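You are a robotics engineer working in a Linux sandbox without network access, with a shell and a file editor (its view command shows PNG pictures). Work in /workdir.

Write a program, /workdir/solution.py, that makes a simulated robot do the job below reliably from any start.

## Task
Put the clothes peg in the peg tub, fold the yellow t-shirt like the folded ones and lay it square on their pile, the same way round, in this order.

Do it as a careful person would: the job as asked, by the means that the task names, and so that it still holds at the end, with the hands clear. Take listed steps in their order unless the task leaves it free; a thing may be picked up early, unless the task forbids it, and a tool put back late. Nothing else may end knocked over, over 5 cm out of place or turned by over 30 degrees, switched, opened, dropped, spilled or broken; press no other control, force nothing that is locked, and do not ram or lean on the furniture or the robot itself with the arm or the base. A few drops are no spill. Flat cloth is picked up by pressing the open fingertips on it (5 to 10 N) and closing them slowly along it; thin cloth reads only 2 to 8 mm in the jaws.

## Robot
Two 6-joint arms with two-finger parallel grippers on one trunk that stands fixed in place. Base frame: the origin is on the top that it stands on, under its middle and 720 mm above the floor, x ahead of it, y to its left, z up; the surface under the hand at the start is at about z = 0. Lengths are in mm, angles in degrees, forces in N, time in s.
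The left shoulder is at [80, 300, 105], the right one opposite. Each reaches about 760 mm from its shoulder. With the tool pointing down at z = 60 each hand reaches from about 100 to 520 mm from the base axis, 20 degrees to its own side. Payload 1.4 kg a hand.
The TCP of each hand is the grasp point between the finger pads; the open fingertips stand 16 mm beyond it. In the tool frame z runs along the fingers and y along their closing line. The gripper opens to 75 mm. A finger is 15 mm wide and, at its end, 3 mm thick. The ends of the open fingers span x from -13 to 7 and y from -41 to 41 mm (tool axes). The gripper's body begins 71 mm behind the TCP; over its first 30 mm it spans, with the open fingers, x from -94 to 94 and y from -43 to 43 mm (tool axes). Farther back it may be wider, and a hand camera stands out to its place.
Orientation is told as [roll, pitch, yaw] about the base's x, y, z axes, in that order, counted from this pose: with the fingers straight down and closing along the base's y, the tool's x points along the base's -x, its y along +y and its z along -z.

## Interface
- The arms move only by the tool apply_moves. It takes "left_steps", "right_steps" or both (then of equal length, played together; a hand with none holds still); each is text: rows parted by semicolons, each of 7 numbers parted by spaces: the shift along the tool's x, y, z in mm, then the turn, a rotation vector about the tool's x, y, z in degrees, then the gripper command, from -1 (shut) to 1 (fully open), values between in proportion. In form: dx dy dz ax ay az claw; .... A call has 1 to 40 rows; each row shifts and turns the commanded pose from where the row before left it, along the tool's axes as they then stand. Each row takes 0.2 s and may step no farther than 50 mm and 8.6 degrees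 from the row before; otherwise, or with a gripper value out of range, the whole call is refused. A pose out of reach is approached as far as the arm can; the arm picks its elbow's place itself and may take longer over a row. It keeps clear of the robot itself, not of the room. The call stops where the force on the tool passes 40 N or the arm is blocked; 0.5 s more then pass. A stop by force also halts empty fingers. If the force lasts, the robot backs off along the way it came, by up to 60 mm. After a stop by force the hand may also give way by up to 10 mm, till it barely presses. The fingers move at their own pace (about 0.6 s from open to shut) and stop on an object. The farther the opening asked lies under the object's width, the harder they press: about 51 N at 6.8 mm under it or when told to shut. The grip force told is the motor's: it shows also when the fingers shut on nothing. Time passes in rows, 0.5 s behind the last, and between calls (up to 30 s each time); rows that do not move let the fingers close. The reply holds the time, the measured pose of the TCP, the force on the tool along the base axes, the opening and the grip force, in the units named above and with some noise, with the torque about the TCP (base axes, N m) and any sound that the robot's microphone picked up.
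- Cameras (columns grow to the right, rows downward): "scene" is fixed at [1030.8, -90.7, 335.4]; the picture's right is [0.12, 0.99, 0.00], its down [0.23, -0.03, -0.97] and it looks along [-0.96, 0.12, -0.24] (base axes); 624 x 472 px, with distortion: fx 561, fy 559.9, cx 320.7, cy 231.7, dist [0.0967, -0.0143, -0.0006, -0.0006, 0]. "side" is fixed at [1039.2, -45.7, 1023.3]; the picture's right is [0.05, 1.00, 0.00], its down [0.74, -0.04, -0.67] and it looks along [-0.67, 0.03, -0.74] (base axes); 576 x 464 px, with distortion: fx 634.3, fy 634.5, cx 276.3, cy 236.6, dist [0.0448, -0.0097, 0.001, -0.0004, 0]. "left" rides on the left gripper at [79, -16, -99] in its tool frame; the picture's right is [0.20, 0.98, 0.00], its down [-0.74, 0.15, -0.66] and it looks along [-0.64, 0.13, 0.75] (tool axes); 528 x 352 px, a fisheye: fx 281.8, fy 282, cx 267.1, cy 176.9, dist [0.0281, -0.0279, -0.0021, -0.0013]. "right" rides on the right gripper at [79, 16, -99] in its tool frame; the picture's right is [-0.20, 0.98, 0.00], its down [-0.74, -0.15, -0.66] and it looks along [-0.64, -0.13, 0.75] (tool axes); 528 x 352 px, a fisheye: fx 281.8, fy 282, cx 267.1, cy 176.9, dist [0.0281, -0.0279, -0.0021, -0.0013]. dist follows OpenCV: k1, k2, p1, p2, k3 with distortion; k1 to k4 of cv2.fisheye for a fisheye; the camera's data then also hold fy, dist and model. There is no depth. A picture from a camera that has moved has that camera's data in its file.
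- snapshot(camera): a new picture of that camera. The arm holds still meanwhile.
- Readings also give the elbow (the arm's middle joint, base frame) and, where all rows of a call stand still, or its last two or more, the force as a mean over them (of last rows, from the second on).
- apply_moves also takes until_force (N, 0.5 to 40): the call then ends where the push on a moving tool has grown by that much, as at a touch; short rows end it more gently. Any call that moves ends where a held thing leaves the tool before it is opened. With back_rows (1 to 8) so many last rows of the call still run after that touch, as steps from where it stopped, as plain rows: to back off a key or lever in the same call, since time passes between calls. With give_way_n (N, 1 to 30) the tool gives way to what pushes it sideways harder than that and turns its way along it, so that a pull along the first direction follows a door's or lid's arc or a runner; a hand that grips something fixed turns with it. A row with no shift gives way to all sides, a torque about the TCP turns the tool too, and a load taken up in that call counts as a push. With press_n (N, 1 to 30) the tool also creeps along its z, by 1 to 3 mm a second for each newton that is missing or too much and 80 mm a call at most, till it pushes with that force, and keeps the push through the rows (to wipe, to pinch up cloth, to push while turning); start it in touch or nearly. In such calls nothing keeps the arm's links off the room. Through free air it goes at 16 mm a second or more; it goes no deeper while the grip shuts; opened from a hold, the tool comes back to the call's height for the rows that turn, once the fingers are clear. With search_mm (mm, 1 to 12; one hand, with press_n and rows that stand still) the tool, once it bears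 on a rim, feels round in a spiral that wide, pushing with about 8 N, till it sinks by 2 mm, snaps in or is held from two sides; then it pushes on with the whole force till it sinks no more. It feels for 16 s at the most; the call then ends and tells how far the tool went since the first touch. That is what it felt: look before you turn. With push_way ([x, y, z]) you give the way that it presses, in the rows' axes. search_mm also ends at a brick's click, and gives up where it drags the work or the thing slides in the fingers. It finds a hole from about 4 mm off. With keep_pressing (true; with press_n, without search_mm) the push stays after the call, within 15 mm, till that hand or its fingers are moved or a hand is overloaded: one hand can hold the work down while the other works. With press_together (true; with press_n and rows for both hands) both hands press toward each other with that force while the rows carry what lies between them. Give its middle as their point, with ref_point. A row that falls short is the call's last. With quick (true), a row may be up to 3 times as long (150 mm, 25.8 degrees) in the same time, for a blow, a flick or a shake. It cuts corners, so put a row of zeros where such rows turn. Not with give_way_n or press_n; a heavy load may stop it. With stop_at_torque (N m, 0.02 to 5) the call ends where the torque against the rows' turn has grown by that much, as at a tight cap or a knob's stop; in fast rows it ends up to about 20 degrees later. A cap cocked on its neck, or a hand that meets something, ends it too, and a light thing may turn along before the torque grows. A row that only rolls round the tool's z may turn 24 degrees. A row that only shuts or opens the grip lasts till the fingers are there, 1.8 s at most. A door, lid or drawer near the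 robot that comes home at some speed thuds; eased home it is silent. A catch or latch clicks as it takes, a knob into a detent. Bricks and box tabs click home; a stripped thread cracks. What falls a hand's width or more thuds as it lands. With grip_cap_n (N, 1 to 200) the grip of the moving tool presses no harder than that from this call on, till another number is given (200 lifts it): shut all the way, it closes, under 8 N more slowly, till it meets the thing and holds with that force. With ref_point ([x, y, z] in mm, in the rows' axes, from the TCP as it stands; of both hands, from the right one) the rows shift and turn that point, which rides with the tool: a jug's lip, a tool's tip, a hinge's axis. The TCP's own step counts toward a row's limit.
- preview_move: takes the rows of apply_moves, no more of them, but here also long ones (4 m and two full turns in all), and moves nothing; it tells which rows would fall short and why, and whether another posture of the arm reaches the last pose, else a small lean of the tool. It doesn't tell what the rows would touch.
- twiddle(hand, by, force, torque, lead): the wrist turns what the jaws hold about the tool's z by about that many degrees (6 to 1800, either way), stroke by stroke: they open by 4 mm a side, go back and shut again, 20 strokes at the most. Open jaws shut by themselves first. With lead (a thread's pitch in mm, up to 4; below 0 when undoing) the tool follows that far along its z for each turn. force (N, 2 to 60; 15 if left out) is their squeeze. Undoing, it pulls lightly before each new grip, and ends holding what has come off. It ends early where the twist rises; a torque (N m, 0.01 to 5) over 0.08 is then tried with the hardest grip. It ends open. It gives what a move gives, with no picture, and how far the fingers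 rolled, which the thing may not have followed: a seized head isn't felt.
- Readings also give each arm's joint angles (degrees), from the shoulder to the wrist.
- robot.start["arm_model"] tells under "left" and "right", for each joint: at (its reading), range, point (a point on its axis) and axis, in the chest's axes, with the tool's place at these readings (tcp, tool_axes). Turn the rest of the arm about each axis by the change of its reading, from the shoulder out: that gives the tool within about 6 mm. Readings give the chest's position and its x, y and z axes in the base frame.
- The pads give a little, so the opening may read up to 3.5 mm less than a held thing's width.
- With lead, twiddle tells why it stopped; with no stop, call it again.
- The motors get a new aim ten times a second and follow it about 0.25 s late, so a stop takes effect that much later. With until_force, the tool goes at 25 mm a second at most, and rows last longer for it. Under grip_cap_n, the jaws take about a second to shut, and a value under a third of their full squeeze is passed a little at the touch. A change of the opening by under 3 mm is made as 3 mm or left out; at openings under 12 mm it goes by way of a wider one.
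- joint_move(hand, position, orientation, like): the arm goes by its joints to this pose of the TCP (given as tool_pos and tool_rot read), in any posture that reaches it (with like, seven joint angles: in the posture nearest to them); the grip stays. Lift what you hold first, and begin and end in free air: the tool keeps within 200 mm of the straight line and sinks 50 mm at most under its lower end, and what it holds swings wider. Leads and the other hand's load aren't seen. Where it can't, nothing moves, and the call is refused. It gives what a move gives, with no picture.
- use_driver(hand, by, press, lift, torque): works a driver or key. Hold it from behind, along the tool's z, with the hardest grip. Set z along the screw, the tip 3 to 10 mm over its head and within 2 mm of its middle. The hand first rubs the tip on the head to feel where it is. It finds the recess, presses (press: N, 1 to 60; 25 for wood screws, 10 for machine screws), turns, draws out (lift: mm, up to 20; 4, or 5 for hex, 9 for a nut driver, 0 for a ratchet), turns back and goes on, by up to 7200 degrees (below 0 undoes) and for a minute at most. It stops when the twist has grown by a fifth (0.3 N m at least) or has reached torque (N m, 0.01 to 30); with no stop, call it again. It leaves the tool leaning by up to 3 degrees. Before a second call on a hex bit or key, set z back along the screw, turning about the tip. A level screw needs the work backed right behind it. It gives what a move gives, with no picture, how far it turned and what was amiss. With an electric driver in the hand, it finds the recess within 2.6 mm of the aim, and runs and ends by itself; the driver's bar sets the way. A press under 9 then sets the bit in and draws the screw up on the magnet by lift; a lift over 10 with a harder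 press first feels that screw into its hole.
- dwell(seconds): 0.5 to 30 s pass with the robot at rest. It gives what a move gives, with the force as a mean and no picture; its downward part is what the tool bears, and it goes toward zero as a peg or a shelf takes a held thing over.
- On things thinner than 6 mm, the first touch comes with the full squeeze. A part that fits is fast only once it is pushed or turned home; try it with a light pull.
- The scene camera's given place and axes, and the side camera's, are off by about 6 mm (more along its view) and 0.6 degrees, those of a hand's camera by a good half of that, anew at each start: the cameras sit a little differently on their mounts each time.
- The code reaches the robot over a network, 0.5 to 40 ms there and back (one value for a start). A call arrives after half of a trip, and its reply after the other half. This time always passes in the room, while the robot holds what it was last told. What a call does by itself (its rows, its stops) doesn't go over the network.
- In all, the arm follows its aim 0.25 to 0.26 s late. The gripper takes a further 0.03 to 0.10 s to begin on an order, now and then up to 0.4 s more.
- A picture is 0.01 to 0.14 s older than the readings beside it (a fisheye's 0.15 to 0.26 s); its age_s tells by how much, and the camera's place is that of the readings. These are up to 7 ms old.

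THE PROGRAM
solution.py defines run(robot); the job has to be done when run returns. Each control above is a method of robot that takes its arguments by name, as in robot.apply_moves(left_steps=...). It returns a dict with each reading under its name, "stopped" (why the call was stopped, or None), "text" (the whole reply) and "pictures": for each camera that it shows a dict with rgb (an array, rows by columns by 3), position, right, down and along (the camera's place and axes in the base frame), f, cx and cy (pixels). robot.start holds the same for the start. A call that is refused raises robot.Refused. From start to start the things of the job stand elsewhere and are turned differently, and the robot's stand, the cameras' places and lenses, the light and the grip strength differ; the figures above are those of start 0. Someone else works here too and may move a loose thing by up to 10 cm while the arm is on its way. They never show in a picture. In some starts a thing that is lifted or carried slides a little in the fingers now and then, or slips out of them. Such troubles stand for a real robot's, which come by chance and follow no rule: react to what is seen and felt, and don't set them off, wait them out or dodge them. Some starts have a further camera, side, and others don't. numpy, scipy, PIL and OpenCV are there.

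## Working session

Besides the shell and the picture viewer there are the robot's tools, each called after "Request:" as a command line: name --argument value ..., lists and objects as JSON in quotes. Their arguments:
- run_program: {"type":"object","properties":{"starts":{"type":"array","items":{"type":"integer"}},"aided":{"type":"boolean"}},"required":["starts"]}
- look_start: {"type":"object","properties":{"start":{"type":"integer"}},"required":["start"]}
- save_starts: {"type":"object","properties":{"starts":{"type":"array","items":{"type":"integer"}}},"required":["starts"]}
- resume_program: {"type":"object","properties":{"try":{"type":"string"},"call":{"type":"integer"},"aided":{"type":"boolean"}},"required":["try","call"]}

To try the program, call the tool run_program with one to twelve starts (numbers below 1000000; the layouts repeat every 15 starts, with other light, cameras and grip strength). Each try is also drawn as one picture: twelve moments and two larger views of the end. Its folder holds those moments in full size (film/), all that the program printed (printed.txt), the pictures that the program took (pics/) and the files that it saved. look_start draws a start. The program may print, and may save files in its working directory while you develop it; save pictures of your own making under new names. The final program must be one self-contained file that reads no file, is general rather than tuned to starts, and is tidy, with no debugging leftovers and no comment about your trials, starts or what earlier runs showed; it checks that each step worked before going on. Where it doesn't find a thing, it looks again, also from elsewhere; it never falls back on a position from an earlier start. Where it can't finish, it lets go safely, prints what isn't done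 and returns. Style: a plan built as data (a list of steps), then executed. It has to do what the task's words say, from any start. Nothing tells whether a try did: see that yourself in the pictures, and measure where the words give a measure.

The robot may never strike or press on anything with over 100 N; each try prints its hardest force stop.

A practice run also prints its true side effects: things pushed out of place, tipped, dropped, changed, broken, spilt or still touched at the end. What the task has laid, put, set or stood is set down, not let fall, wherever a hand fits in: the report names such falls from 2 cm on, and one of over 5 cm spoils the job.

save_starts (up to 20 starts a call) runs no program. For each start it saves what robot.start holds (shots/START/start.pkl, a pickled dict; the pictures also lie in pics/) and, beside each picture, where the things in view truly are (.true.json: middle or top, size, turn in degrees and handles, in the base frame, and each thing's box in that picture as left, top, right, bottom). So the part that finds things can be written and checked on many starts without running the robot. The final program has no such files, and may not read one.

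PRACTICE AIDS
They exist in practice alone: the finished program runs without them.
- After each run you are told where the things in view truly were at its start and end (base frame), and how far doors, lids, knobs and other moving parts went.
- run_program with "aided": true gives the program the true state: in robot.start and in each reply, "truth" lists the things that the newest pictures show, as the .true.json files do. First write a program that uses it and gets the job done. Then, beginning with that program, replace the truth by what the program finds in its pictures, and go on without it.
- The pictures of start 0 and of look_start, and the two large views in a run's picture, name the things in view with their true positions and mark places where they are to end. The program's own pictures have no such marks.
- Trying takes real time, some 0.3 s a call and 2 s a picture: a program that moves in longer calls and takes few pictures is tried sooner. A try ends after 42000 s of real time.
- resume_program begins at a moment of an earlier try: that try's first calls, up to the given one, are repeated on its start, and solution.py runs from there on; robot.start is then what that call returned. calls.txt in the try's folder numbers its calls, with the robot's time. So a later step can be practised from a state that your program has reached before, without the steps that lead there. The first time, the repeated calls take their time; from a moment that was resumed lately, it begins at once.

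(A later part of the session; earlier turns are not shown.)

View /workdir/view/a.png

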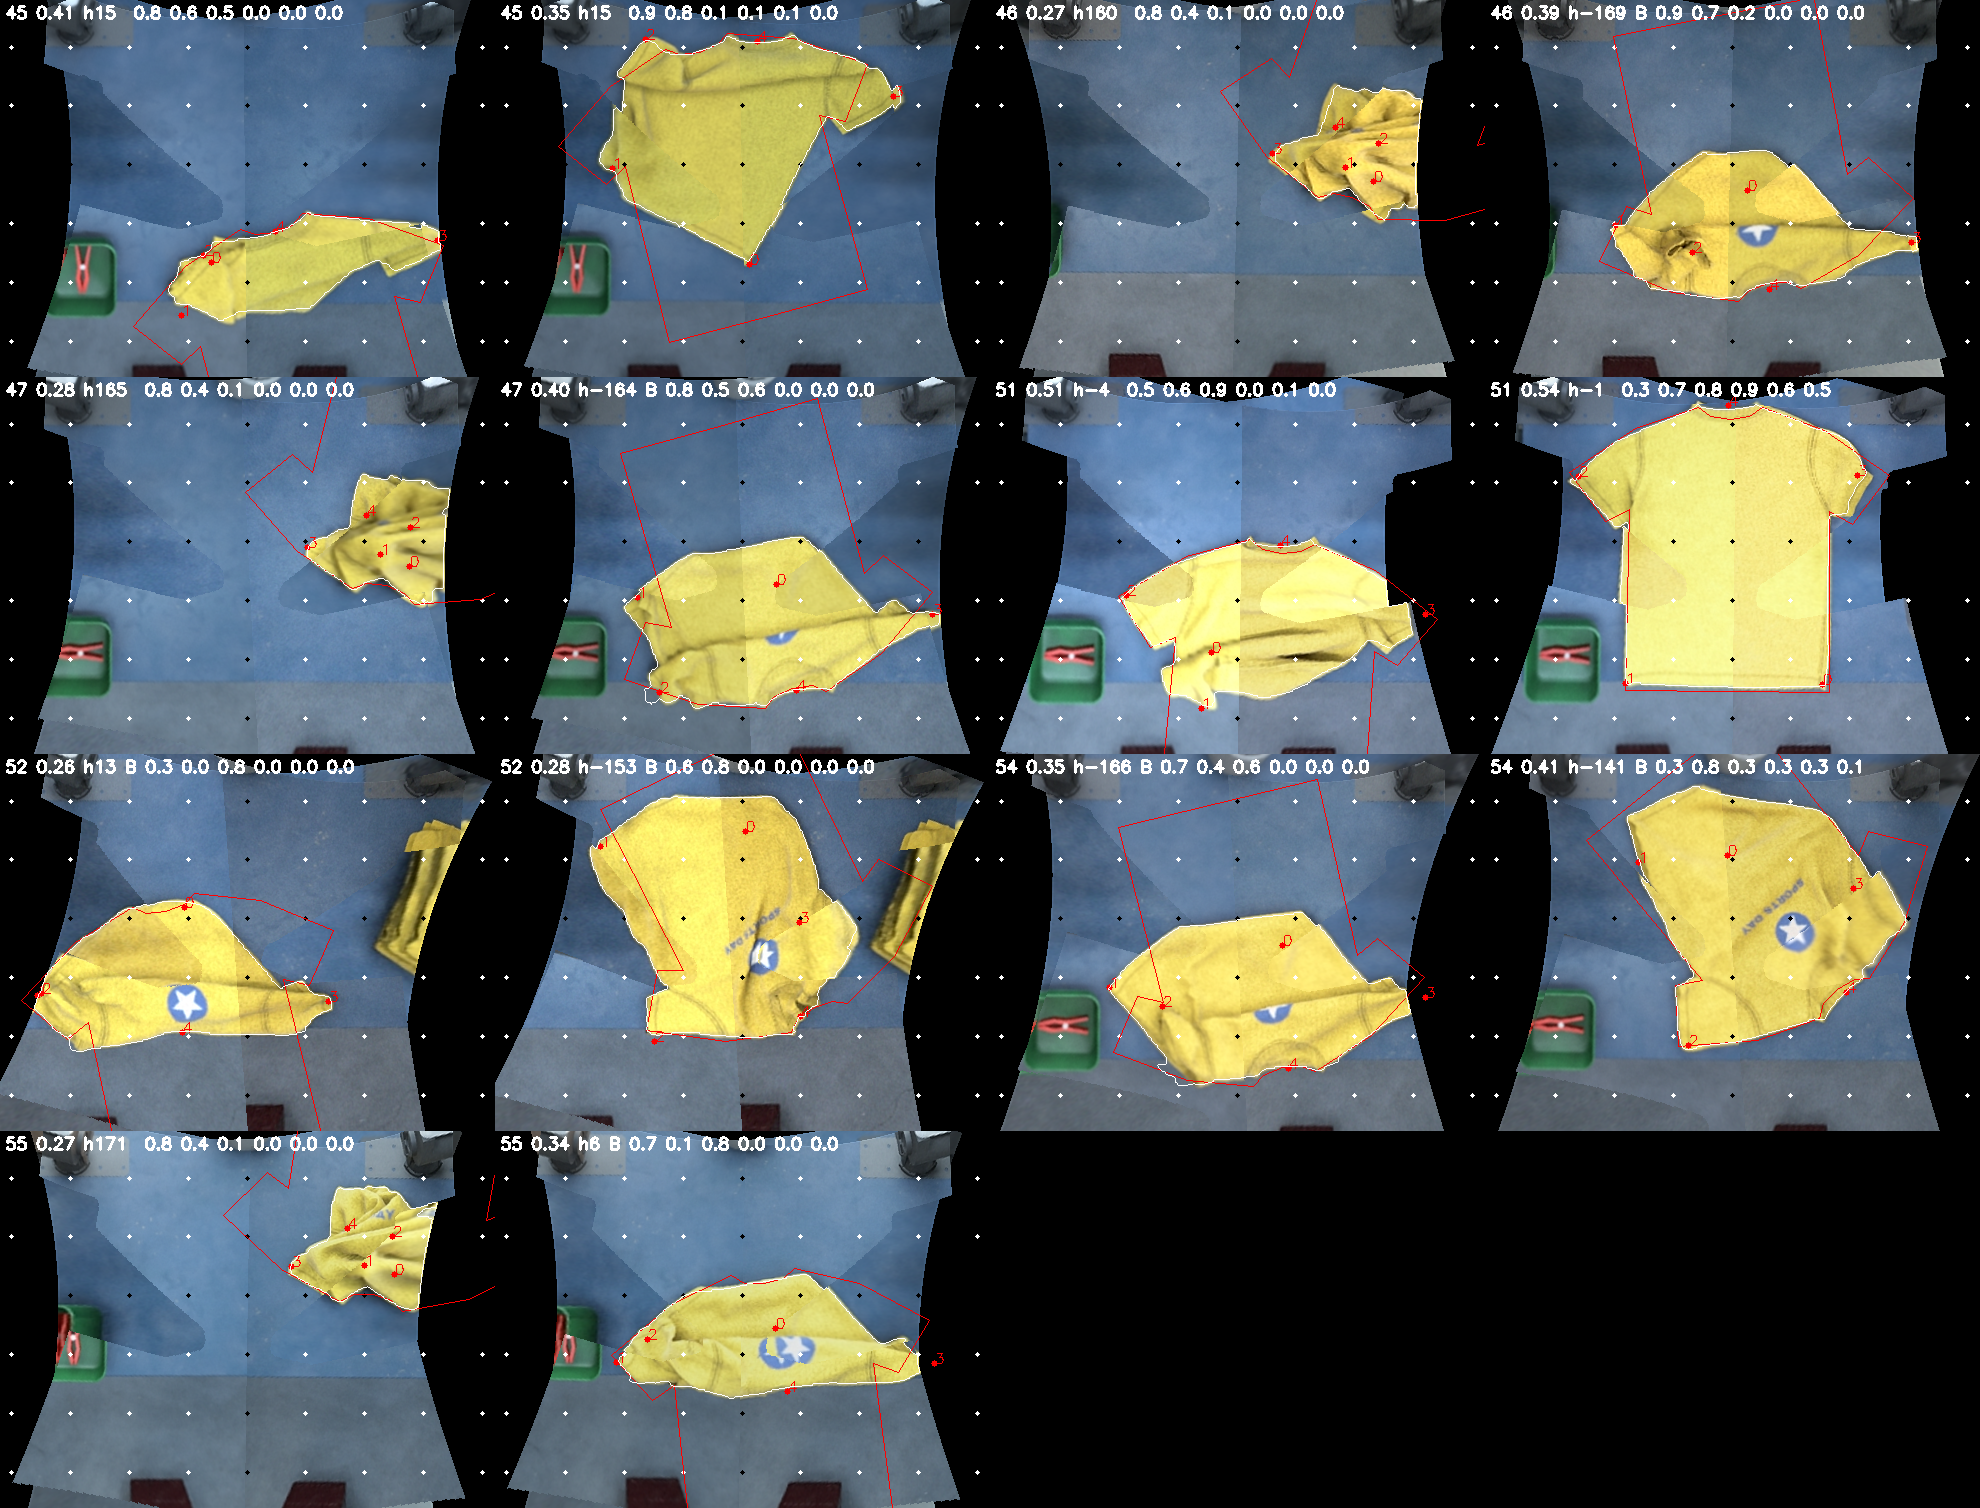

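```bash
cd /workdir; wc -l dev/src/*.py dev/*.py; cat dev/src/a_geo.py dev/src/b_hands.py
```

```text
  296 dev/src/a_geo.py
  210 dev/src/b_hands.py
  124 dev/src/c_calib.py
  176 dev/src/d_vision.py
  114 dev/src/e_shirt.py
  278 dev/src/f_job.py
  136 dev/src/g_spread.py
   21 dev/cam.py
   27 dev/chk1.py
   38 dev/dbg.py
   29 dev/harness.py
   42 dev/kin.py
   27 dev/looks.py
   12 dev/mk.py
   12 dev/mont.py
   34 dev/off.py
   14 dev/pv.py
   18 dev/rows.py
   22 dev/show.py
    4 dev/t1.py
   20 dev/t_cal.py
   25 dev/t_cal2.py
   14 dev/t_cal3.py
    9 dev/t_find.py
   13 dev/t_fit.py
   15 dev/t_ik.py
   11 dev/t_lie.py
   19 dev/t_pose.py
   15 dev/x1.py
 1775 total
"""Put the clothes peg in its tub, then fold the yellow t-shirt and lay it on the pile."""
import re
from dataclasses import dataclass, replace

import cv2
import numpy as np
from scipy import ndimage, optimize
from scipy.spatial import cKDTree
from scipy.spatial.transform import Rotation

HANDS = ("left", "right")
DOWN = np.diag([-1.0, 1.0, -1.0])  # tool axes with the fingers down, closing along y
TIP = np.array([-3.0, 0.0, 16.0])  # middle of the fingertips in the tool frame
OPEN = 75.0
BEHIND = -70.0  # the elbows stay ahead of this
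MARGIN = 3.0  # degrees that the joints keep from their limits


class Trouble(Exception):
    """A step did not work."""


# ---------------------------------------------------------------- geometry

def unit(degrees):
    return np.array([np.cos(np.radians(degrees)), np.sin(np.radians(degrees))])


def bearing(v):
    return float(np.degrees(np.arctan2(v[1], v[0])))


def wrap(degrees, period=360.0):
    return (degrees + period / 2) % period - period / 2


def norm(v):
    return float(np.linalg.norm(v))


def turn(axis, degrees):
    return Rotation.from_rotvec(np.radians(degrees) * np.asarray(axis, float)).as_matrix()


def turn_z(degrees):
    return turn([0, 0, 1], degrees)


def rotation_vector(matrix):
    return Rotation.from_matrix(matrix).as_rotvec()


def cross_matrix(v):
    return np.cross(np.eye(3), np.asarray(v)[..., None, :])


def at_height(xy, z):
    return np.array([xy[0], xy[1], z], float)


def tool_axes(heading, tilt=0.0, lean=0.0, roll=0.0):
    """Jaws that close across `heading`, their fingers swung toward it by `tilt` and to its left by `lean`."""
    angles = np.stack(np.broadcast_arrays(heading, -np.asarray(tilt), lean), -1)
    return Rotation.from_euler("ZYX", angles, degrees=True).as_matrix() @ DOWN @ turn_z(roll)


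def dip(tool, opening):
    """How far the lowest corner of the fingertips lies under their middle."""
    return 7 * abs(tool[2, 0]) + (opening / 2 + 2) * abs(tool[2, 1])


def swung(tool, toward, degrees):
    """The tool with its fingers swung toward a bearing."""
    return turn(at_height(unit(toward - 90), 0), degrees) @ tool


@dataclass
class Box:
    """A rectangle on a level; its first size runs along its heading."""
    middle: np.ndarray
    heading: float
    size: np.ndarray
    top: float = 0.0

    @property
    def axes(self):
        return np.array([unit(self.heading), unit(self.heading + 90)])

    def point(self, along, across):
        return self.middle + np.stack(np.broadcast_arrays(along, across), -1) @ self.axes

    def local(self, xy):
        return (np.asarray(xy)[..., :2] - self.middle) @ self.axes.T

    def corners(self, grow=0.0):
        return self.point(*(np.array([[-1, -1], [1, -1], [1, 1], [-1, 1]]) * (self.size / 2 + grow)).T)

    def outside(self, xy):
        """How far points lie outside; below zero they are inside."""
        return (np.abs(self.local(xy)) - self.size / 2).max(-1)

    def facing(self, heading, period=90):
        """The same rectangle, with the heading nearest to the given one."""
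        turned = heading + wrap(self.heading - heading, period)
        swapped = round((turned - self.heading) / 90) % 2
        return replace(self, heading=turned, size=self.size[::-1] if swapped else self.size)

    @classmethod
    def round(cls, points, top=0.0):
        """The smallest rectangle round some points, headed along its longer side."""
        middle, size, heading = cv2.minAreaRect(np.float32(points))
        box = cls(np.array(middle), heading, np.array(size), top)
        return box.facing(heading + 90 * (size[1] > size[0]))


class Picture:
    """A picture with its camera's place, axes and lens."""

    def __init__(self, data):
        self.rgb = np.asarray(data["rgb"])
        self.position = np.array(data["position"], float)
        self.axes = np.array([data["right"], data["down"], data["along"]], float)
        self.focal = np.array([data["f"], data.get("fy", data["f"])])
        self.centre = np.array([data["cx"], data["cy"]])
        self.dist = np.r_[data.get("dist", []), np.zeros(5)][:4]

    def correct(self, error):
        self.position = self.position + error[:3]
        self.axes = self.axes @ Rotation.from_rotvec(error[3:]).as_matrix().T

    def stretch(self, angle):
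        return 1 + np.polyval(np.r_[self.dist[::-1], 0], angle * angle)

    def project(self, points):
        d = (np.asarray(points, float) - self.position) @ self.axes.T
        radius = np.hypot(d[..., 0], d[..., 1]) + 1e-9
        angle = np.arctan2(radius, d[..., 2])
        pixels = d[..., :2] * (angle * self.stretch(angle) / radius)[..., None] * self.focal + self.centre
        pixels[angle > 1.08] = -100
        return pixels

    def rays(self, pixels):
        xy = (np.asarray(pixels, float) - self.centre) / self.focal
        radius = angle = np.linalg.norm(xy, axis=-1) + 1e-9
        for _ in range(8):
            angle = radius / self.stretch(angle)
        local = np.concatenate([xy * (np.sin(angle) / radius)[..., None], np.cos(angle)[..., None]], -1)
        return local @ self.axes

    def on_level(self, pixels, z):
        rays = self.rays(pixels)
        return (self.position + rays * ((z - self.position[2]) / rays[..., 2:]))[..., :2]


# ---------------------------------------------------------------- the arms

class Arm:
    """Kinematics of one arm, and the error between its readings and its true pose."""

    # Spread of the errors: joint zeros, joint sag, base shift and lean, camera mount.
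    SPREAD = np.r_[0.01, 0.012, 0.015, 0.04, 0.04, 0.04, 0.0015, 0.001, 0.005, 0.008,
                   4.0, 2.5, 4.0, 0.007, 0.015, 4.0, 4.0, 4.0, 0.004, 0.004, 0.004]
    STIFFNESS = 1000 * np.array([100, 100, 100, 28, 15, 15])  # N mm per radian
    USUAL = np.r_[0, 0.005, 0, 0.012, 0, 0, 0.002, 0.0004, 0.009, 0.02, 0, 0, 0, 0, -0.012, np.zeros(6)]

    def __init__(self, model, chest):
        used = [i for i, axis in enumerate(model["axis"]) if norm(axis) > 0.5]
        self.used = used
        self.at = np.array(model["at"])[used]
        self.range = np.array(model["range"])[used]
        self.points = np.array(model["point"])[used] + chest
        self.axes = np.array([np.array(model["axis"][i]) / norm(model["axis"][i]) for i in used])
        self.tcp = np.array(model["tcp"]) + chest
        self.tool = Rotation.from_matrix(np.array(model["tool_axes"]).T).as_matrix()
        self.base = self.points[0, :2]
        self.sign = np.sign(self.axes[0, 2])
        shoulder, elbow, wrist, swivel, roll = self.points[1:]
        centre = roll + self.axes[5] * ((swivel - roll) @ self.axes[5])
        self.shoulder = np.array([norm(shoulder[:2] - self.base), shoulder[2]])
        self.links = norm(elbow - shoulder), norm(wrist - elbow), norm(centre - wrist)
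        self.crook = np.degrees(np.arccos((wrist - elbow)[2] / self.links[1])) - self.at[1] - self.at[2]
        self.hand = self.tool.T @ (self.tcp - centre)
        self.roll_sign = np.sign(self.axes[5] @ self.tool[:, 2])
        self.errors = self.USUAL.copy()
        # The maker's setting cancels the errors' shift, though not their turn, in the middle of the working space.
        self.cancelled = np.zeros((6, len(self.SPREAD)))
        middle = at_height(self.base + [300, 0], 60)
        usual = self.error_basis(self.inverse(middle, DOWN)[0], middle, False)
        self.cancelled[[0, 2]] = usual[[0, 2]]
        self.cancelled[:, 10:13] = 0

    def azimuth(self, xy):
        return bearing(np.asarray(xy)[:2] - self.base)

    def radius(self, xy):
        return norm(np.asarray(xy)[:2] - self.base)

    def forward(self, joints):
        """TCP, tool axes, joint points and joint axes at these readings."""
        rotation, shift, points, axes = np.eye(3), np.zeros(3), [], []
        for point, axis, angle in zip(self.points, self.axes, np.asarray(joints) - self.at):
            points.append(rotation @ point + shift)
            axes.append(rotation @ axis)
            step = turn(axis, angle)
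            shift = rotation @ (point - step @ point) + shift
            rotation = rotation @ step
        return rotation @ self.tcp + shift, rotation @ self.tool, np.array(points), np.array(axes)

    def inverse(self, tcp, tool):
        """Joint readings for poses, and by how many degrees they keep in range and the elbow off the wall behind."""
        centre = tcp - tool @ self.hand - at_height(self.base, 0)
        azimuth = np.arctan2(centre[..., 1], centre[..., 0])
        cos, sin = np.cos(azimuth)[..., None], np.sin(azimuth)[..., None]
        out, left, up = tool[..., 0, :] * cos + tool[..., 1, :] * sin, tool[..., 1, :] * cos - tool[..., 0, :] * sin, tool[..., 2, :]
        pitch = np.arctan2(out[..., 2], up[..., 2]) % (2 * np.pi)
        level = out * np.cos(pitch)[..., None] - up * np.sin(pitch)[..., None]
        roll = np.arctan2(-level[..., 1], level[..., 0])
        upper, fore, wrist = self.links
        reach = np.hypot(centre[..., 0], centre[..., 1]) - wrist * np.sin(pitch) - self.shoulder[0]
        rise = centre[..., 2] - wrist * np.cos(pitch) - self.shoulder[1]
        cosine = (reach ** 2 + rise ** 2 - upper ** 2 - fore ** 2) / (2 * upper * fore)
        bend = np.arccos(np.clip(cosine, -1, 1))
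        lift = np.arctan2(reach, rise) - np.arctan2(fore * np.sin(bend), upper + fore * np.cos(bend))
        elbow = self.base[0] + (self.shoulder[0] + upper * np.sin(lift)) * np.cos(azimuth)
        joints = np.stack([self.sign * azimuth, lift, bend, pitch - lift - bend,
                           -self.sign * np.arcsin(np.clip(left[..., 2], -1, 1)), self.sign * roll], -1)
        joints = np.degrees(joints) + [0, 0, -self.crook, self.crook, 90, 0]
        margin = np.minimum(joints - self.range[:, 0], self.range[:, 1] - joints).min(-1)
        return joints, np.min([margin, 200 * (0.995 - cosine), (elbow - BEHIND) / 4, 115 - np.degrees(abs(azimuth))], 0)

    def yielding(self, joints, point, force):
        """How far the soft joints let a point on the tool shift and turn under a force."""
        _, _, points, axes = self.forward(joints)
        shifts = np.cross(axes, point - points)
        angles = shifts @ force / self.STIFFNESS
        return np.r_[angles @ shifts, angles @ axes]

    def error_basis(self, joints, point, camera):
        """How each error shifts and turns a point that rides on the tool."""
        tcp, tool, points, axes = self.forward(joints)
        by_joint = np.vstack([np.cross(axes, point - points).T, axes.T])
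        parts = [(points[1] + points[2]) / 2, (points[2] + points[3]) / 2, *points[3:], tcp - 90 * tool[:, 2]]
        weights = np.array([10, 7, 3.5, 3.5, 3.5, 6]) / 1000
        torques = [sum(w * np.cross(part - points[j], [0, 0, -1]) @ axes[j]
                       for w, part, link in zip(weights, parts, (1, 2, 2, 3, 4, 5)) if link >= j)
                   for j in range(1, 5)]
        by_base = np.block([[np.eye(3), -cross_matrix(point - at_height(self.base, 0))], [np.zeros((3, 3)), np.eye(3)]])
        by_mount = np.kron(np.eye(2), tool) * camera
        by_sag = by_joint[:, 1:5] * (np.array(torques) - [5, 5, 0.5, 0])
        return np.hstack([by_joint, by_sag, by_base[:, :5], by_mount]) - self.cancelled

    def error(self, joints, point, camera=False):
        return self.error_basis(joints, point, camera) @ self.errors

    def true_pose(self, tcp, tool):
        error = self.error(self.inverse(tcp, tool)[0], tcp)
        return tcp + error[:3], Rotation.from_rotvec(error[3:]).as_matrix() @ tool

    def read_pose(self, tcp, tool):
        """What the readings show when the tool truly has this pose."""
        pose = tcp, tool
        for _ in range(2):
            error = self.error(self.inverse(*pose)[0], pose[0])
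            pose = tcp - error[:3], Rotation.from_rotvec(-error[3:]).as_matrix() @ tool
        return pose

    def within_reach(self, tcp, tool):
        """The pose, rolled, leaned and if need be shifted outward or inward no more than the joints ask for."""
        roll = self.inverse(tcp, tool)[0][5]
        tool = tool @ turn_z(self.roll_sign * (np.clip(roll, *(self.range[5] + [MARGIN + 1, -MARGIN - 1])) - roll))
        if self.inverse(tcp, tool)[1] > MARGIN:
            return tcp, tool
        outward = at_height(unit(self.azimuth(tcp)), 0)
        leans = np.r_[-60:120:2.0]
        tools = Rotation.from_rotvec(np.radians(leans)[:, None] * np.cross(outward, [0, 0, 1])).as_matrix() @ tool
        for shifts in np.zeros(1), np.r_[-150:250:5.0]:
            places = tcp + shifts[:, None, None] * outward
            margins = self.inverse(places, np.broadcast_to(tools, (len(shifts), *tools.shape)))[1]
            cost = np.abs(leans) + 5 * np.abs(shifts)[:, None] + 1000 * np.maximum(MARGIN - margins, 0)
            if margins.max() > MARGIN:
                break
        shift, lean = np.unravel_index(cost.argmin(), cost.shape)
        return places[shift, 0], tools[lean]

    def blend(self, start, end, share):
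        """A pose part of the way along a straight line, turned as the wrist can follow."""
        def split(tcp, tool):
            local = turn_z(-self.azimuth(tcp)) @ tool
            axis = np.cross([0, 0, -1], local[:, 2])
            swing = axis * np.arctan2(norm(axis), -local[2, 2]) / (norm(axis) + 1e-12)
            rest = Rotation.from_rotvec(-swing).as_matrix() @ local @ DOWN
            return np.r_[swing, bearing(rest[:, 0])]
        tcp = start[0] + (end[0] - start[0]) * share
        mix = split(*start) * (1 - share) + split(*end) * share
        tool = turn_z(self.azimuth(tcp)) @ Rotation.from_rotvec(mix[:3]).as_matrix() @ turn_z(mix[3]) @ DOWN
        return self.within_reach(tcp, tool)


@dataclass
class Way:
    """A waypoint: where the fingertips and the tool's axes truly are to be, or else joint readings."""
    tip: object = None
    tool: object = None
    opening: float = None
    joints: object = None
    press: float = 0.0  # N, downward
    rows: int = 1


def way(xy, z, heading, tilt=0.0, lean=0.0, roll=0.0, **more):
    return Way(at_height(xy, z), tool_axes(heading, tilt, lean, roll), **more)


def split_rows(rows, parts):
    """The same motion, with each row cut into so many equal parts."""
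    return np.array([np.r_[Rotation.from_rotvec(-row[3:] * k / n, degrees=True).apply(row[:3]), row[3:]] / n
                     for row, n in zip(rows, parts) for k in range(n)])


class Hands:
    """Moves both hands through waypoints and takes pictures with their cameras."""

    def __init__(self, robot):
        self.robot = robot
        self.reading = dict(robot.start)
        chest = np.array(robot.start["chest position"])
        self.arms = {h: Arm(robot.start["arm_model"][h], chest) for h in HANDS}
        self.command = {h: self.read(h) for h in HANDS}
        self.settled = {h: 1 for h in HANDS}
        self.mounts = {h: self.mount(h, Picture(robot.start["pictures"][h])) for h in HANDS}
        self.lag = {h: np.zeros(6) for h in HANDS}
        self.aperture = {h: OPEN for h in HANDS}

    def read(self, hand):
        angles = Rotation.from_euler("xyz", self.reading[hand + "_tool_rot"], degrees=True)
        return np.array(self.reading[hand + "_tool_pos"], float), angles.as_matrix() @ DOWN

    def mount(self, hand, picture):
        """The camera's place and axes in the tool frame."""
        tcp, tool = self.read(hand)
        return (picture.position - tcp) @ tool, picture.axes @ tool

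    def joints(self, hand):
        return np.array(self.reading[hand + "_joint angles"])[self.arms[hand].used]

    def pose(self, hand):
        return self.arms[hand].true_pose(*self.read(hand))

    def tip(self, hand):
        tcp, tool = self.pose(hand)
        return tcp + tool @ TIP

    def heading(self, hand):
        """The heading of the closing line, counted from the arm's azimuth so as not to wrap."""
        tcp, tool = self.pose(hand)
        azimuth = self.arms[hand].azimuth(tcp)
        return azimuth + wrap(bearing(tool[:, 1]) - 90 - azimuth)

    def opening(self, hand):
        return self.reading[hand + "_opening"]

    def shifted(self, hand, shift, **more):
        """A waypoint beside the hand's present place."""
        return Way(self.tip(hand) + shift, self.pose(hand)[1], **more)

    def aloft(self, hand, xy, z, heading, **more):
        """A waypoint with the fingers swung outward as far as suits the height."""
        swing = np.interp(z, [40, 220, 400, 480, 600], [0, 28, 62, 80, 95])
        return Way(at_height(xy, z), swung(tool_axes(heading), self.arms[hand].azimuth(xy), swing), **more)

    def target(self, hand, way, fine):
        """The pose to command for a waypoint."""
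        arm = self.arms[hand]
        if way.joints is not None:
            return arm.forward(way.joints)[:2]
        tip, tool = way.tip, way.tool
        tcp, leaned = arm.within_reach(tip - tool @ TIP, tool)
        tcp, tool = arm.read_pose(tcp + (tool - leaned) @ TIP, leaned)
        extra = self.lag[hand] * fine
        if way.press:
            joints = arm.inverse(tcp, tool)[0]
            give = arm.yielding(joints, tip, [0, 0, -way.press])
            extra = extra + np.r_[give[:3] + np.cross(give[3:], tcp - tip), give[3:]]
        return arm.within_reach(tcp + extra[:3], Rotation.from_rotvec(extra[3:]).as_matrix() @ tool)

    def stretch(self, hand, start, end, way, count):
        """The rows that lead from one pose to the next."""
        arm = self.arms[hand]
        first, last = arm.inverse(*start)[0], arm.inverse(*end)[0]
        poses = [arm.blend(start, end, share) if way.joints is None else arm.forward(first + (last - first) * share)
                 for share in np.arange(1, count) / count]
        poses = [start, *poses, end]
        return np.array([np.r_[a[1].T @ (b[0] - a[0]), np.degrees(rotation_vector(a[1].T @ b[1]))]
                         for a, b in zip(poses, poses[1:])])

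    def move(self, ways, speed=230.0, rest=0, fine=False, touching=False, **options):
        """Plays the waypoints of one or both hands together; tells whether they got through.

        With `fine` the hands also make up for the lag that their last free move left."""
        for _ in range(4):
            rows, marks = self.rows(ways, speed, fine, options.get("quick"))
            for hand in ways:
                rows[hand] += [[0.0] * 6 + [self.aperture[hand]]] * rest
            ended = self.play(rows, options)
            for hand in ways:
                self.take_stock(hand, ended is None, fine or touching, touching)
            if ended is None:
                return True
            done = int(np.searchsorted(marks, ended, "right"))
            if self.reading["stopped"] or done == len(marks):
                return not self.reading["stopped"]
            ways = {hand: listed[done:] for hand, listed in ways.items()}
        return False

    def rows(self, ways, speed, fine, quick):
        """Each hand's rows for the waypoints, and the number of the row that ends each waypoint."""
        limits = (148.0, 25.5) if quick else (49.5, 8.5)
        rows, counts = {h: [] for h in ways}, []
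        for together in zip(*ways.values()):
            ends, count = {}, max(way.rows for way in together)
            for hand, way in zip(ways, together):
                ends[hand] = self.command[hand]
                if way.tip is not None or way.joints is not None:
                    ends[hand] = self.target(hand, way, fine)
                count = max(count, int(np.ceil(norm(ends[hand][0] - self.command[hand][0]) / (speed * 0.2))))
            for _ in range(3):
                steps = {h: self.stretch(h, self.command[h], ends[h], way, count) for h, way in zip(ways, together)}
                excess = np.max([np.linalg.norm(s.reshape(-1, 2, 3), axis=2) / limits for s in steps.values()], (0, 2))
                if excess.max() <= 1:
                    break
                count = max(count + 1, int(np.ceil(excess.sum())))
            steps = {h: split_rows(s, np.maximum(np.int32(np.ceil(excess)), 1)) for h, s in steps.items()}
            count = max(map(len, steps.values()))
            counts.append(count)
            for hand, way in zip(ways, together):
                before = self.aperture[hand]
                self.aperture[hand] = before if way.opening is None else way.opening
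                openings = np.linspace(before, self.aperture[hand], count + 1)[1:]
                rows[hand] += np.c_[steps[hand], openings if way.rows > 1 else [openings[-1]] * count].tolist()
                self.command[hand] = ends[hand]
        return rows, np.cumsum(counts)

    def play(self, rows, options):
        """Sends the rows; gives the number of the row that ended them early, if one did."""
        for first in range(0, max(map(len, rows.values())), 40):
            steps = {hand + "_steps": "; ".join(
                " ".join(f"{v:.3f}" for v in [*row[:6], -1 if row[6] < 11 else 2 * row[6] / OPEN - 1])
                for row in listed[first:first + 40]) for hand, listed in rows.items()}
            self.reading = self.robot.apply_moves(**steps, **options)
            short = re.search(r"out of reach.*?rows? (\d+)", self.reading["text"])
            if short or self.reading["stopped"]:
                return first + (int(short[1]) if short else 0)
        return None

    def take_stock(self, hand, through, biased, touching):
        """Keeps track of the commanded pose, which the robot doesn't tell, and of the hand's lag behind it."""
        tcp, tool = self.read(hand)
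        if not through:
            self.command[hand], self.settled[hand], self.lag[hand] = (tcp, tool), 1, np.zeros(6)
            return
        command_tcp, command_tool = self.command[hand]
        lag = np.r_[command_tcp - tcp, rotation_vector(command_tool @ tool.T)]
        if not biased:
            self.settled[hand] += 1
            drift = lag / self.settled[hand]
            self.command[hand] = command_tcp - drift[:3], Rotation.from_rotvec(-drift[3:]).as_matrix() @ command_tool
            lag = lag - drift
        if not touching:
            self.lag[hand] = lag

    def vantage(self, hand, spot, height, table, offset=(0.0, 0.0)):
        """Joint readings that put the camera over a spot, with the spot clear of the fingers in its picture."""
        arm, (position, axes) = self.arms[hand], self.mounts[hand]
        eye = at_height(spot[:2] + np.asarray(offset), spot[2] + height)
        gaze = (spot - eye) / norm(spot - eye)
        aim = [0, -0.3, 1] if self.opening(hand) > 50 else [-0.55, -0.25, 1]
        tool = Rotation.align_vectors([gaze], [aim @ axes])[0]
        tools = (Rotation.from_rotvec(np.radians(np.r_[0:360:6])[:, None] * gaze) * tool).as_matrix()
        tcps = eye - tools @ position
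        joints, margin = arm.inverse(tcps, tools)
        wrists = tcps - tools @ arm.hand
        to_wall = np.min([table.size[1] / 2 - table.local(points)[:, 1] for points in (tcps, wrists)], 0)
        cost = np.abs(joints - self.joints(hand)).max(1) + 50 * np.maximum(MARGIN + 5 - margin, 0) + 5 * np.maximum(150 - to_wall, 0)
        best = cost.argmin()
        return arm.inverse(*arm.within_reach(tcps[best], tools[best]))[0]

    def picture(self, hand):
        """A picture of a hand's camera, with the camera where it truly is."""
        picture = Picture(self.robot.snapshot(camera=hand)["pictures"][hand])
        picture.joints, picture.hand = self.joints(hand), hand
        picture.correct(self.arms[hand].error(picture.joints, picture.position, camera=True))
        picture.free = clear_of_fingers(picture, *self.pose(hand), self.opening(hand))
        return picture


def clear_of_fingers(picture, tcp, tool, opening):
    """The pixels that the camera's own gripper doesn't hide."""
    finger = np.array([[8, 0, 16], [-13, 0, 16], [8, 4, 16], [-13, 4, 16], [9, 22, -66], [-30, -4, -58], [-30, 22, -66]])
    parts = [(finger + [0, opening / 2, 0]) * [1, side, 1] for side in (1, -1)]
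    hidden = np.zeros(picture.rgb.shape[:2], np.uint8)
    for part in parts:
        pixels = picture.project(tcp + part @ tool.T)
        cv2.fillConvexPoly(hidden, cv2.convexHull(np.int32(pixels[pixels[:, 0] > -50])), 1)
    height, width = hidden.shape
    hidden[int(0.83 * height):, int(0.15 * width):int(0.85 * width)] = 1
    return cv2.dilate(hidden, cv2.getStructuringElement(cv2.MORPH_ELLIPSE, (17, 17))) == 0
```

```bash
cd /workdir; cat dev/src/e_shirt.py dev/src/g_spread.py
```

```text
# ---------------------------------------------------------------- seeing the shirt

# Half of a t-shirt's outline: from the collar's top toward the hem, and out from the middle line.
PATTERN = np.array([[20, 0], [15, 33], [0, 54], [37, 161], [113, 272], [196, 210], [175, 170], [483, 174], [483, 0]], float)
EDGES = ("neck", "neck", "shoulder", "sleeve", "cuff", "armpit", "side", "hem")
TELLING = dict(neck=1.5, shoulder=1.0, sleeve=0.8, cuff=0.6, armpit=0.6, side=0.2, hem=0.15)
LENGTH, HALF_WIDTH = PATTERN[-2]
BADGE = 140.0  # from the collar's top to the badge on the chest


def pattern_points():
    """Points along the outline, their outward normals, the edges that they lie on and their sides."""
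    rows = []
    for start, end, edge in zip(PATTERN, PATTERN[1:], EDGES):
        count = int(np.ceil(norm(end - start) / 12))
        for share in (np.arange(count) + 0.5) / count:
            rows += [((start + share * (end - start)) * [1, side], unit(bearing(end - start) + 90) * [1, side], edge, side)
                     for side in (1, -1)]
    return [np.array(column) for column in zip(*rows)]


POINTS, NORMALS, EDGE_OF, SIDE_OF = pattern_points()
WEIGHTS = np.array([TELLING[edge] for edge in EDGE_OF]) / sum(TELLING[edge] for edge in EDGE_OF)
OUTLINE = np.r_[PATTERN, PATTERN[-2:0:-1] * [1, -1]]


class Cloth:
    """The shirt's silhouette on the table."""

    def __init__(self, pictures, table, pile, z=3.0):
        shown, self.bare = coloured(pictures, YELLOW, z, beside=pile)
        near = np.abs(table.local(GRID)[..., 1]) < table.size[1] / 2
        found = patches(cv2.morphologyEx(np.uint8(shown & near), cv2.MORPH_OPEN, disc(3)), 8000)
        if not found:
            raise Trouble("the t-shirt isn't to be seen")
        self.mask = found[0]
        prints = patches(cv2.morphologyEx(np.uint8(self.mask & ~shown), cv2.MORPH_OPEN, disc(6)), 500)
        self.badge = GRID[prints[0]].mean(0) if prints else None
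        self.face = -1 if prints else 1  # 1 where the back is up
        self.depth = ndimage.gaussian_filter(
            CELL * (ndimage.distance_transform_edt(self.mask) - ndimage.distance_transform_edt(~self.mask)), 1.0)
        self.slope = np.gradient(ndimage.gaussian_filter(self.depth, 2.5), CELL)
        cells = max(cv2.findContours(np.uint8(self.mask), cv2.RETR_EXTERNAL, cv2.CHAIN_APPROX_NONE)[0], key=len)[:, 0, ::-1]
        self.rim = cells * CELL + CORNER

    def inward(self, xy):
        slope = np.stack([sample(part, xy) for part in self.slope], -1)
        return slope / (np.linalg.norm(slope, axis=-1, keepdims=True) + 1e-9)

    def nearest(self, xy):
        return self.rim[np.linalg.norm(self.rim - xy, axis=1).argmin()]

    def around(self, xy, radius):
        """The middle of the cloth within a radius."""
        points = GRID[self.mask]
        return points[np.linalg.norm(points - xy, axis=1) < radius].mean(0)

    def outermost(self, toward, slack=12.0):
        """The corner, or the middle of the edge, that lies farthest toward a bearing."""
        reach = self.rim @ unit(toward)
        near = np.linalg.norm(self.rim - self.rim[reach.argmax()], axis=1) < 110
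        chosen = self.rim[near & (reach > reach.max() - slack)]
        return chosen[np.abs((chosen - chosen.mean(0)) @ unit(toward + 90)).argmin()]

    def tips(self):
        """The points where the silhouette sticks out."""
        filling = sample(ndimage.gaussian_filter(np.float32(self.mask), 22 / CELL), self.rim)
        return self.rim[(filling == ndimage.minimum_filter1d(filling, 31, mode="wrap")) & (filling < 0.4)]

    def crossing(self, start, toward, reach=400):
        """Where a line from a point on the cloth leaves it."""
        line = start + np.r_[0:reach:1.0][:, None] * unit(toward)
        return line[np.argmax(np.r_[sample(self.depth, line)[:-1] < 0, True])]

    def agreement(self, poses, slack=8.0):
        """For poses (x, y, heading) of the pattern, how well each of its points lies on the silhouette's edge."""
        cos, sin = unit(poses[..., 2:])
        turned = [np.stack([v[:, 0] * cos - v[:, 1] * sin, v[:, 0] * sin + v[:, 1] * cos], -1) for v in (POINTS, NORMALS)]
        points = turned[0] + poses[..., None, :2]
        facing = np.maximum(-(self.inward(points) * turned[1]).sum(-1), 0)
        return facing ** 2 / (1 + (sample(self.depth, points) / slack) ** 2)

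    def merit(self, poses, slack=8.0):
        """How well poses of the pattern fit the silhouette and, if it shows, the badge on the chest."""
        merit = self.agreement(poses, slack) @ WEIGHTS
        if self.badge is not None:
            off = np.linalg.norm(poses[..., :2] + BADGE * np.moveaxis(unit(poses[..., 2]), 0, -1) - self.badge, axis=-1)
            merit = merit - 0.3 * np.clip(off / 40 - 1, 0, 1)
        return merit

    def lie(self):
        """The pattern's best pose, as a frame at the collar's top headed to the hem, and how well it fits."""
        rim = self.rim[::5]
        outward = np.degrees(np.arctan2(*-self.inward(rim).T[::-1]))
        poses = []
        for index in np.flatnonzero(np.isin(EDGE_OF, ("shoulder", "sleeve"))).reshape(-1, 2)[2::5].ravel():
            heading = outward - bearing(NORMALS[index])
            poses.append(np.c_[rim - norm(POINTS[index]) * unit(heading + bearing(POINTS[index])).T, heading])
        poses = np.concatenate(poses)
        found = []
        for pose in poses[np.argsort(-self.merit(poses, 14))[:12]]:
            fit = optimize.minimize(lambda p: -self.merit(p), pose, method="Nelder-Mead", options=dict(
                initial_simplex=pose + np.r_[np.zeros((1, 3)), np.diag([8, 8, 3])], xatol=0.3, fatol=0.002))
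            frame = Box(fit.x[:2], wrap(fit.x[2]), np.zeros(2))
            inside = cv2.dilate(np.uint8(filled(frame.point(*OUTLINE.T))), disc(15)) > 0
            found.append((frame, -fit.fun - 0.5 * np.mean(~inside[self.mask])))
        return max(found, key=lambda item: item[1])

    def matched(self, frame, edges, side=None, slack=10.0):
        """How well some edges of the pattern lie on the silhouette's edge, from 0 to 1."""
        chosen = np.isin(EDGE_OF, edges) & (side is None or SIDE_OF == side)
        return self.agreement(np.r_[frame.middle, frame.heading], slack)[chosen].mean()


# ---------------------------------------------------------------- spreading the shirt

def front(job, y=0.0):
    """The x of the table's front edge."""
    return np.interp(y, *job.table.corners()[1:3].T[::-1])


def pile_edge(job):
    """The y at which the pile begins."""
    return job.pile.corners()[:, 1].min()


def corner_nip(job, hand, cloth, corner, depth):
    inward = bearing(cloth.around(corner, 55) - corner)
    return Nip(corner, inward, handy(job, hand, corner, inward + 90, 180), depth)


def fetch_corner(job, cloth, corner):
    """The right hand draws a corner to where the left one reaches it."""
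    hands, goal = job.hands, np.array([min(390, front(job) - 70), job.middle + 60])
    heading = job.nip(right=corner_nip(job, "right", cloth, corner, 38))["right"][0]
    start = hands.tip("right")[:2]
    job.go(right=[hands.aloft("right", xy, z, heading) for xy, z in ((start, 110), (goal - [30, 110], 170), (goal, 20))],
           holding=["right"], **BRISK)
    job.let_go(["right"], away=(0, -20), opening=45)
    cloth = job.cloth()
    tips = cloth.tips()
    return cloth, tips[np.linalg.norm(tips - goal, axis=1).argmin()]


def take_both_ends(job, cloth, corner, toward):
    """The left hand lifts the shirt by a corner and draws it out into a band; the right one takes the band's end."""
    hands = job.hands
    if hands.arms["left"].radius(corner) > 470:
        cloth, corner = fetch_corner(job, cloth, corner)
    job.go(right=[Way(joints=ASIDE)], **FAST)
    heading = job.nip(left=corner_nip(job, "left", cloth, corner, 38))["left"][0]
    x, first, last = min(310, front(job) - 140), job.middle / 4 - 130, min(290, pile_edge(job))
    path = (first + 70, 380), (first, 590), (first + 80, 520), (last, 600 - 0.9 * (last - first))
    job.go(left=[hands.aloft("left", hands.tip("left"), 130, heading)] + [hands.aloft("left", (x, y), z, -30) for y, z in path],
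           holding=["left"], **BRISK)
    band = Cloth([job.view("right", np.array([x, first + 50, 0]), 380, (0, -50))], job.table, job.pile)
    return job.nip(right=corner_nip(job, "right", band, band.outermost(toward), 28))["right"][0]


def lay_out(job, heading):
    """Stretches the shirt between the hands and lays it down away from the robot."""
    hands, y = job.hands, min(45, pile_edge(job) - 300)

    def level(span, x=320.0, z=420.0):
        return tuple(hands.aloft(hand, (x, y + side * span / 2), z, 0) for hand, side in SIDE.items())

    job.go_both([(hands.aloft("left", hands.tip("left"), 260, -15), hands.aloft("right", hands.tip("right"), 160, heading)),
                 level(400)], holding=HANDS, **BRISK)
    span = job.tauten(level, np.r_[440:630:30], 24)
    if span > 560:
        return lay_by_diagonal(job)
    span, line = span - 12, front(job) - 150
    job.go_both([level(span, 240, 420), level(span, 240, 290), level(span, line + 55, 140), level(span, line + 45, 100),
                 level(span, line, 18)], holding=HANDS, quick=True, speed=220)
    job.let_go(away=(0, 15), opening=40)


def lay_by_diagonal(job):
    """Held from a sleeve to the far corner of the hem, the shirt is laid down shoulders first."""
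    hands, slant = job.hands, 25.0
    ahead, aside = unit(slant), unit(slant - 90)
    end = np.array([min(430, front(job) - 35), min(320, pile_edge(job) - 50)])
    start = end - 275 * ahead

    def pair(run, left_z, right_z, apart=470.0):
        return (hands.aloft("left", start + run * ahead, left_z, slant),
                hands.aloft("right", start + run * ahead + apart * aside, right_z, slant))

    job.go_both([pair(0, 290, 465)], rest=3, **BRISK)
    last = (hands.aloft("left", end, 22, slant), hands.aloft("right", (front(job) - 10, end[1] - 430), 170, slant))
    job.go_both([pair(10, 250, 425), pair(75, 185, 360), pair(170, 100, 275, 465), last], holding=HANDS, quick=True, speed=220)
    drop = (front(job) - 60, end[1] - 400)
    job.go(left=[Way(opening=40), hands.shifted("left", [20, 10, 100]), Way()],
           right=[Way(), hands.aloft("right", drop, 70, slant), Way(opening=40)], **BRISK)
    job.let_go(["right"], opening=40)


def lay_by_shoulders(job, cloth, frame, out=180.0):
    """Taken up beside the shoulder seams, the shirt is laid on its chest, the collar toward the robot."""
    hands, nips = job.hands, {}
    down = np.interp(out, PATTERN[2:5, 1], PATTERN[2:5, 0])
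    for hand, side in SIDE.items():
        inward = frame.heading - cloth.face * side * 28
        edge = cloth.nearest(frame.point(down, cloth.face * side * out))
        nips[hand] = Nip(edge, inward, wrap(inward, 180) - side * 90)
    stances = job.nip(**nips)
    tips = {hand: hands.tip(hand)[:2] for hand in HANDS}
    x = min(555, front(job) + 20)

    def pair(x, z, span, heading=95.0):
        return tuple(hands.aloft(hand, (x, job.middle + side * span / 2), z, -side * heading) for hand, side in SIDE.items())

    span = norm(tips["left"] - tips["right"])
    job.go_both([tuple(hands.aloft(hand, tips[hand], 110, stances[hand][0]) for hand in HANDS),
                 pair(400, 320, span - 25), pair(x, 480, span - 15)], holding=HANDS, **BRISK)
    span = job.tauten(lambda span: pair(x, 480, span), span + np.r_[10:130:15], 15) - 4
    last = 60 + down + 22
    job.go_both([pair(x, 440, span), pair(x - 65, 370, span, 100), pair(350, 235, span, 115), pair(last + 85, 100, span, 125),
                 pair(last + 15, 38, span, 128), pair(last, 14, span, 128)], holding=HANDS, quick=True, speed=220)
    job.let_go(away=(-5, 0))


def lies_flat(job, cloth, frame):
    """Whether the shirt lies spread on its chest, straight before the robot."""
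    return (cloth.face > 0 and abs(frame.heading) < 8 and frame.middle[0] < 100 and abs(frame.middle[1] - job.middle) < 40
            and all(cloth.matched(frame, edges, side, 14) > least
                    for edges, least in ((["shoulder"], 0.55), (["side"], 0.45), (["cuff", "sleeve"], 0.35)) for side in (1, -1)))


def spread_shirt(job):
    for attempt in range(12):
        cloth = job.cloth()
        frame, fit = cloth.lie()
        if lies_flat(job, cloth, frame):
            job.shirt = frame
            return
        first, second = (fit > 0.32 and cloth.matched(frame, ["shoulder", "sleeve"], side * cloth.face) for side in (1, -1))
        try:
            if min(first, second) > 0.4 and cloth.face * unit(frame.heading)[0] > 0.35:
                lay_by_shoulders(job, cloth, frame)
                continue
            corner = cloth.outermost(-90 - 47 * attempt, 1)
            if first > 0.6:
                corner = cloth.nearest(frame.point(*PATTERN[4] * [1, cloth.face]))
            lay_out(job, take_both_ends(job, cloth, corner, -115))
        except Trouble as trouble:
            job.recover(trouble)
    raise Trouble("the t-shirt couldn't be spread out")
```

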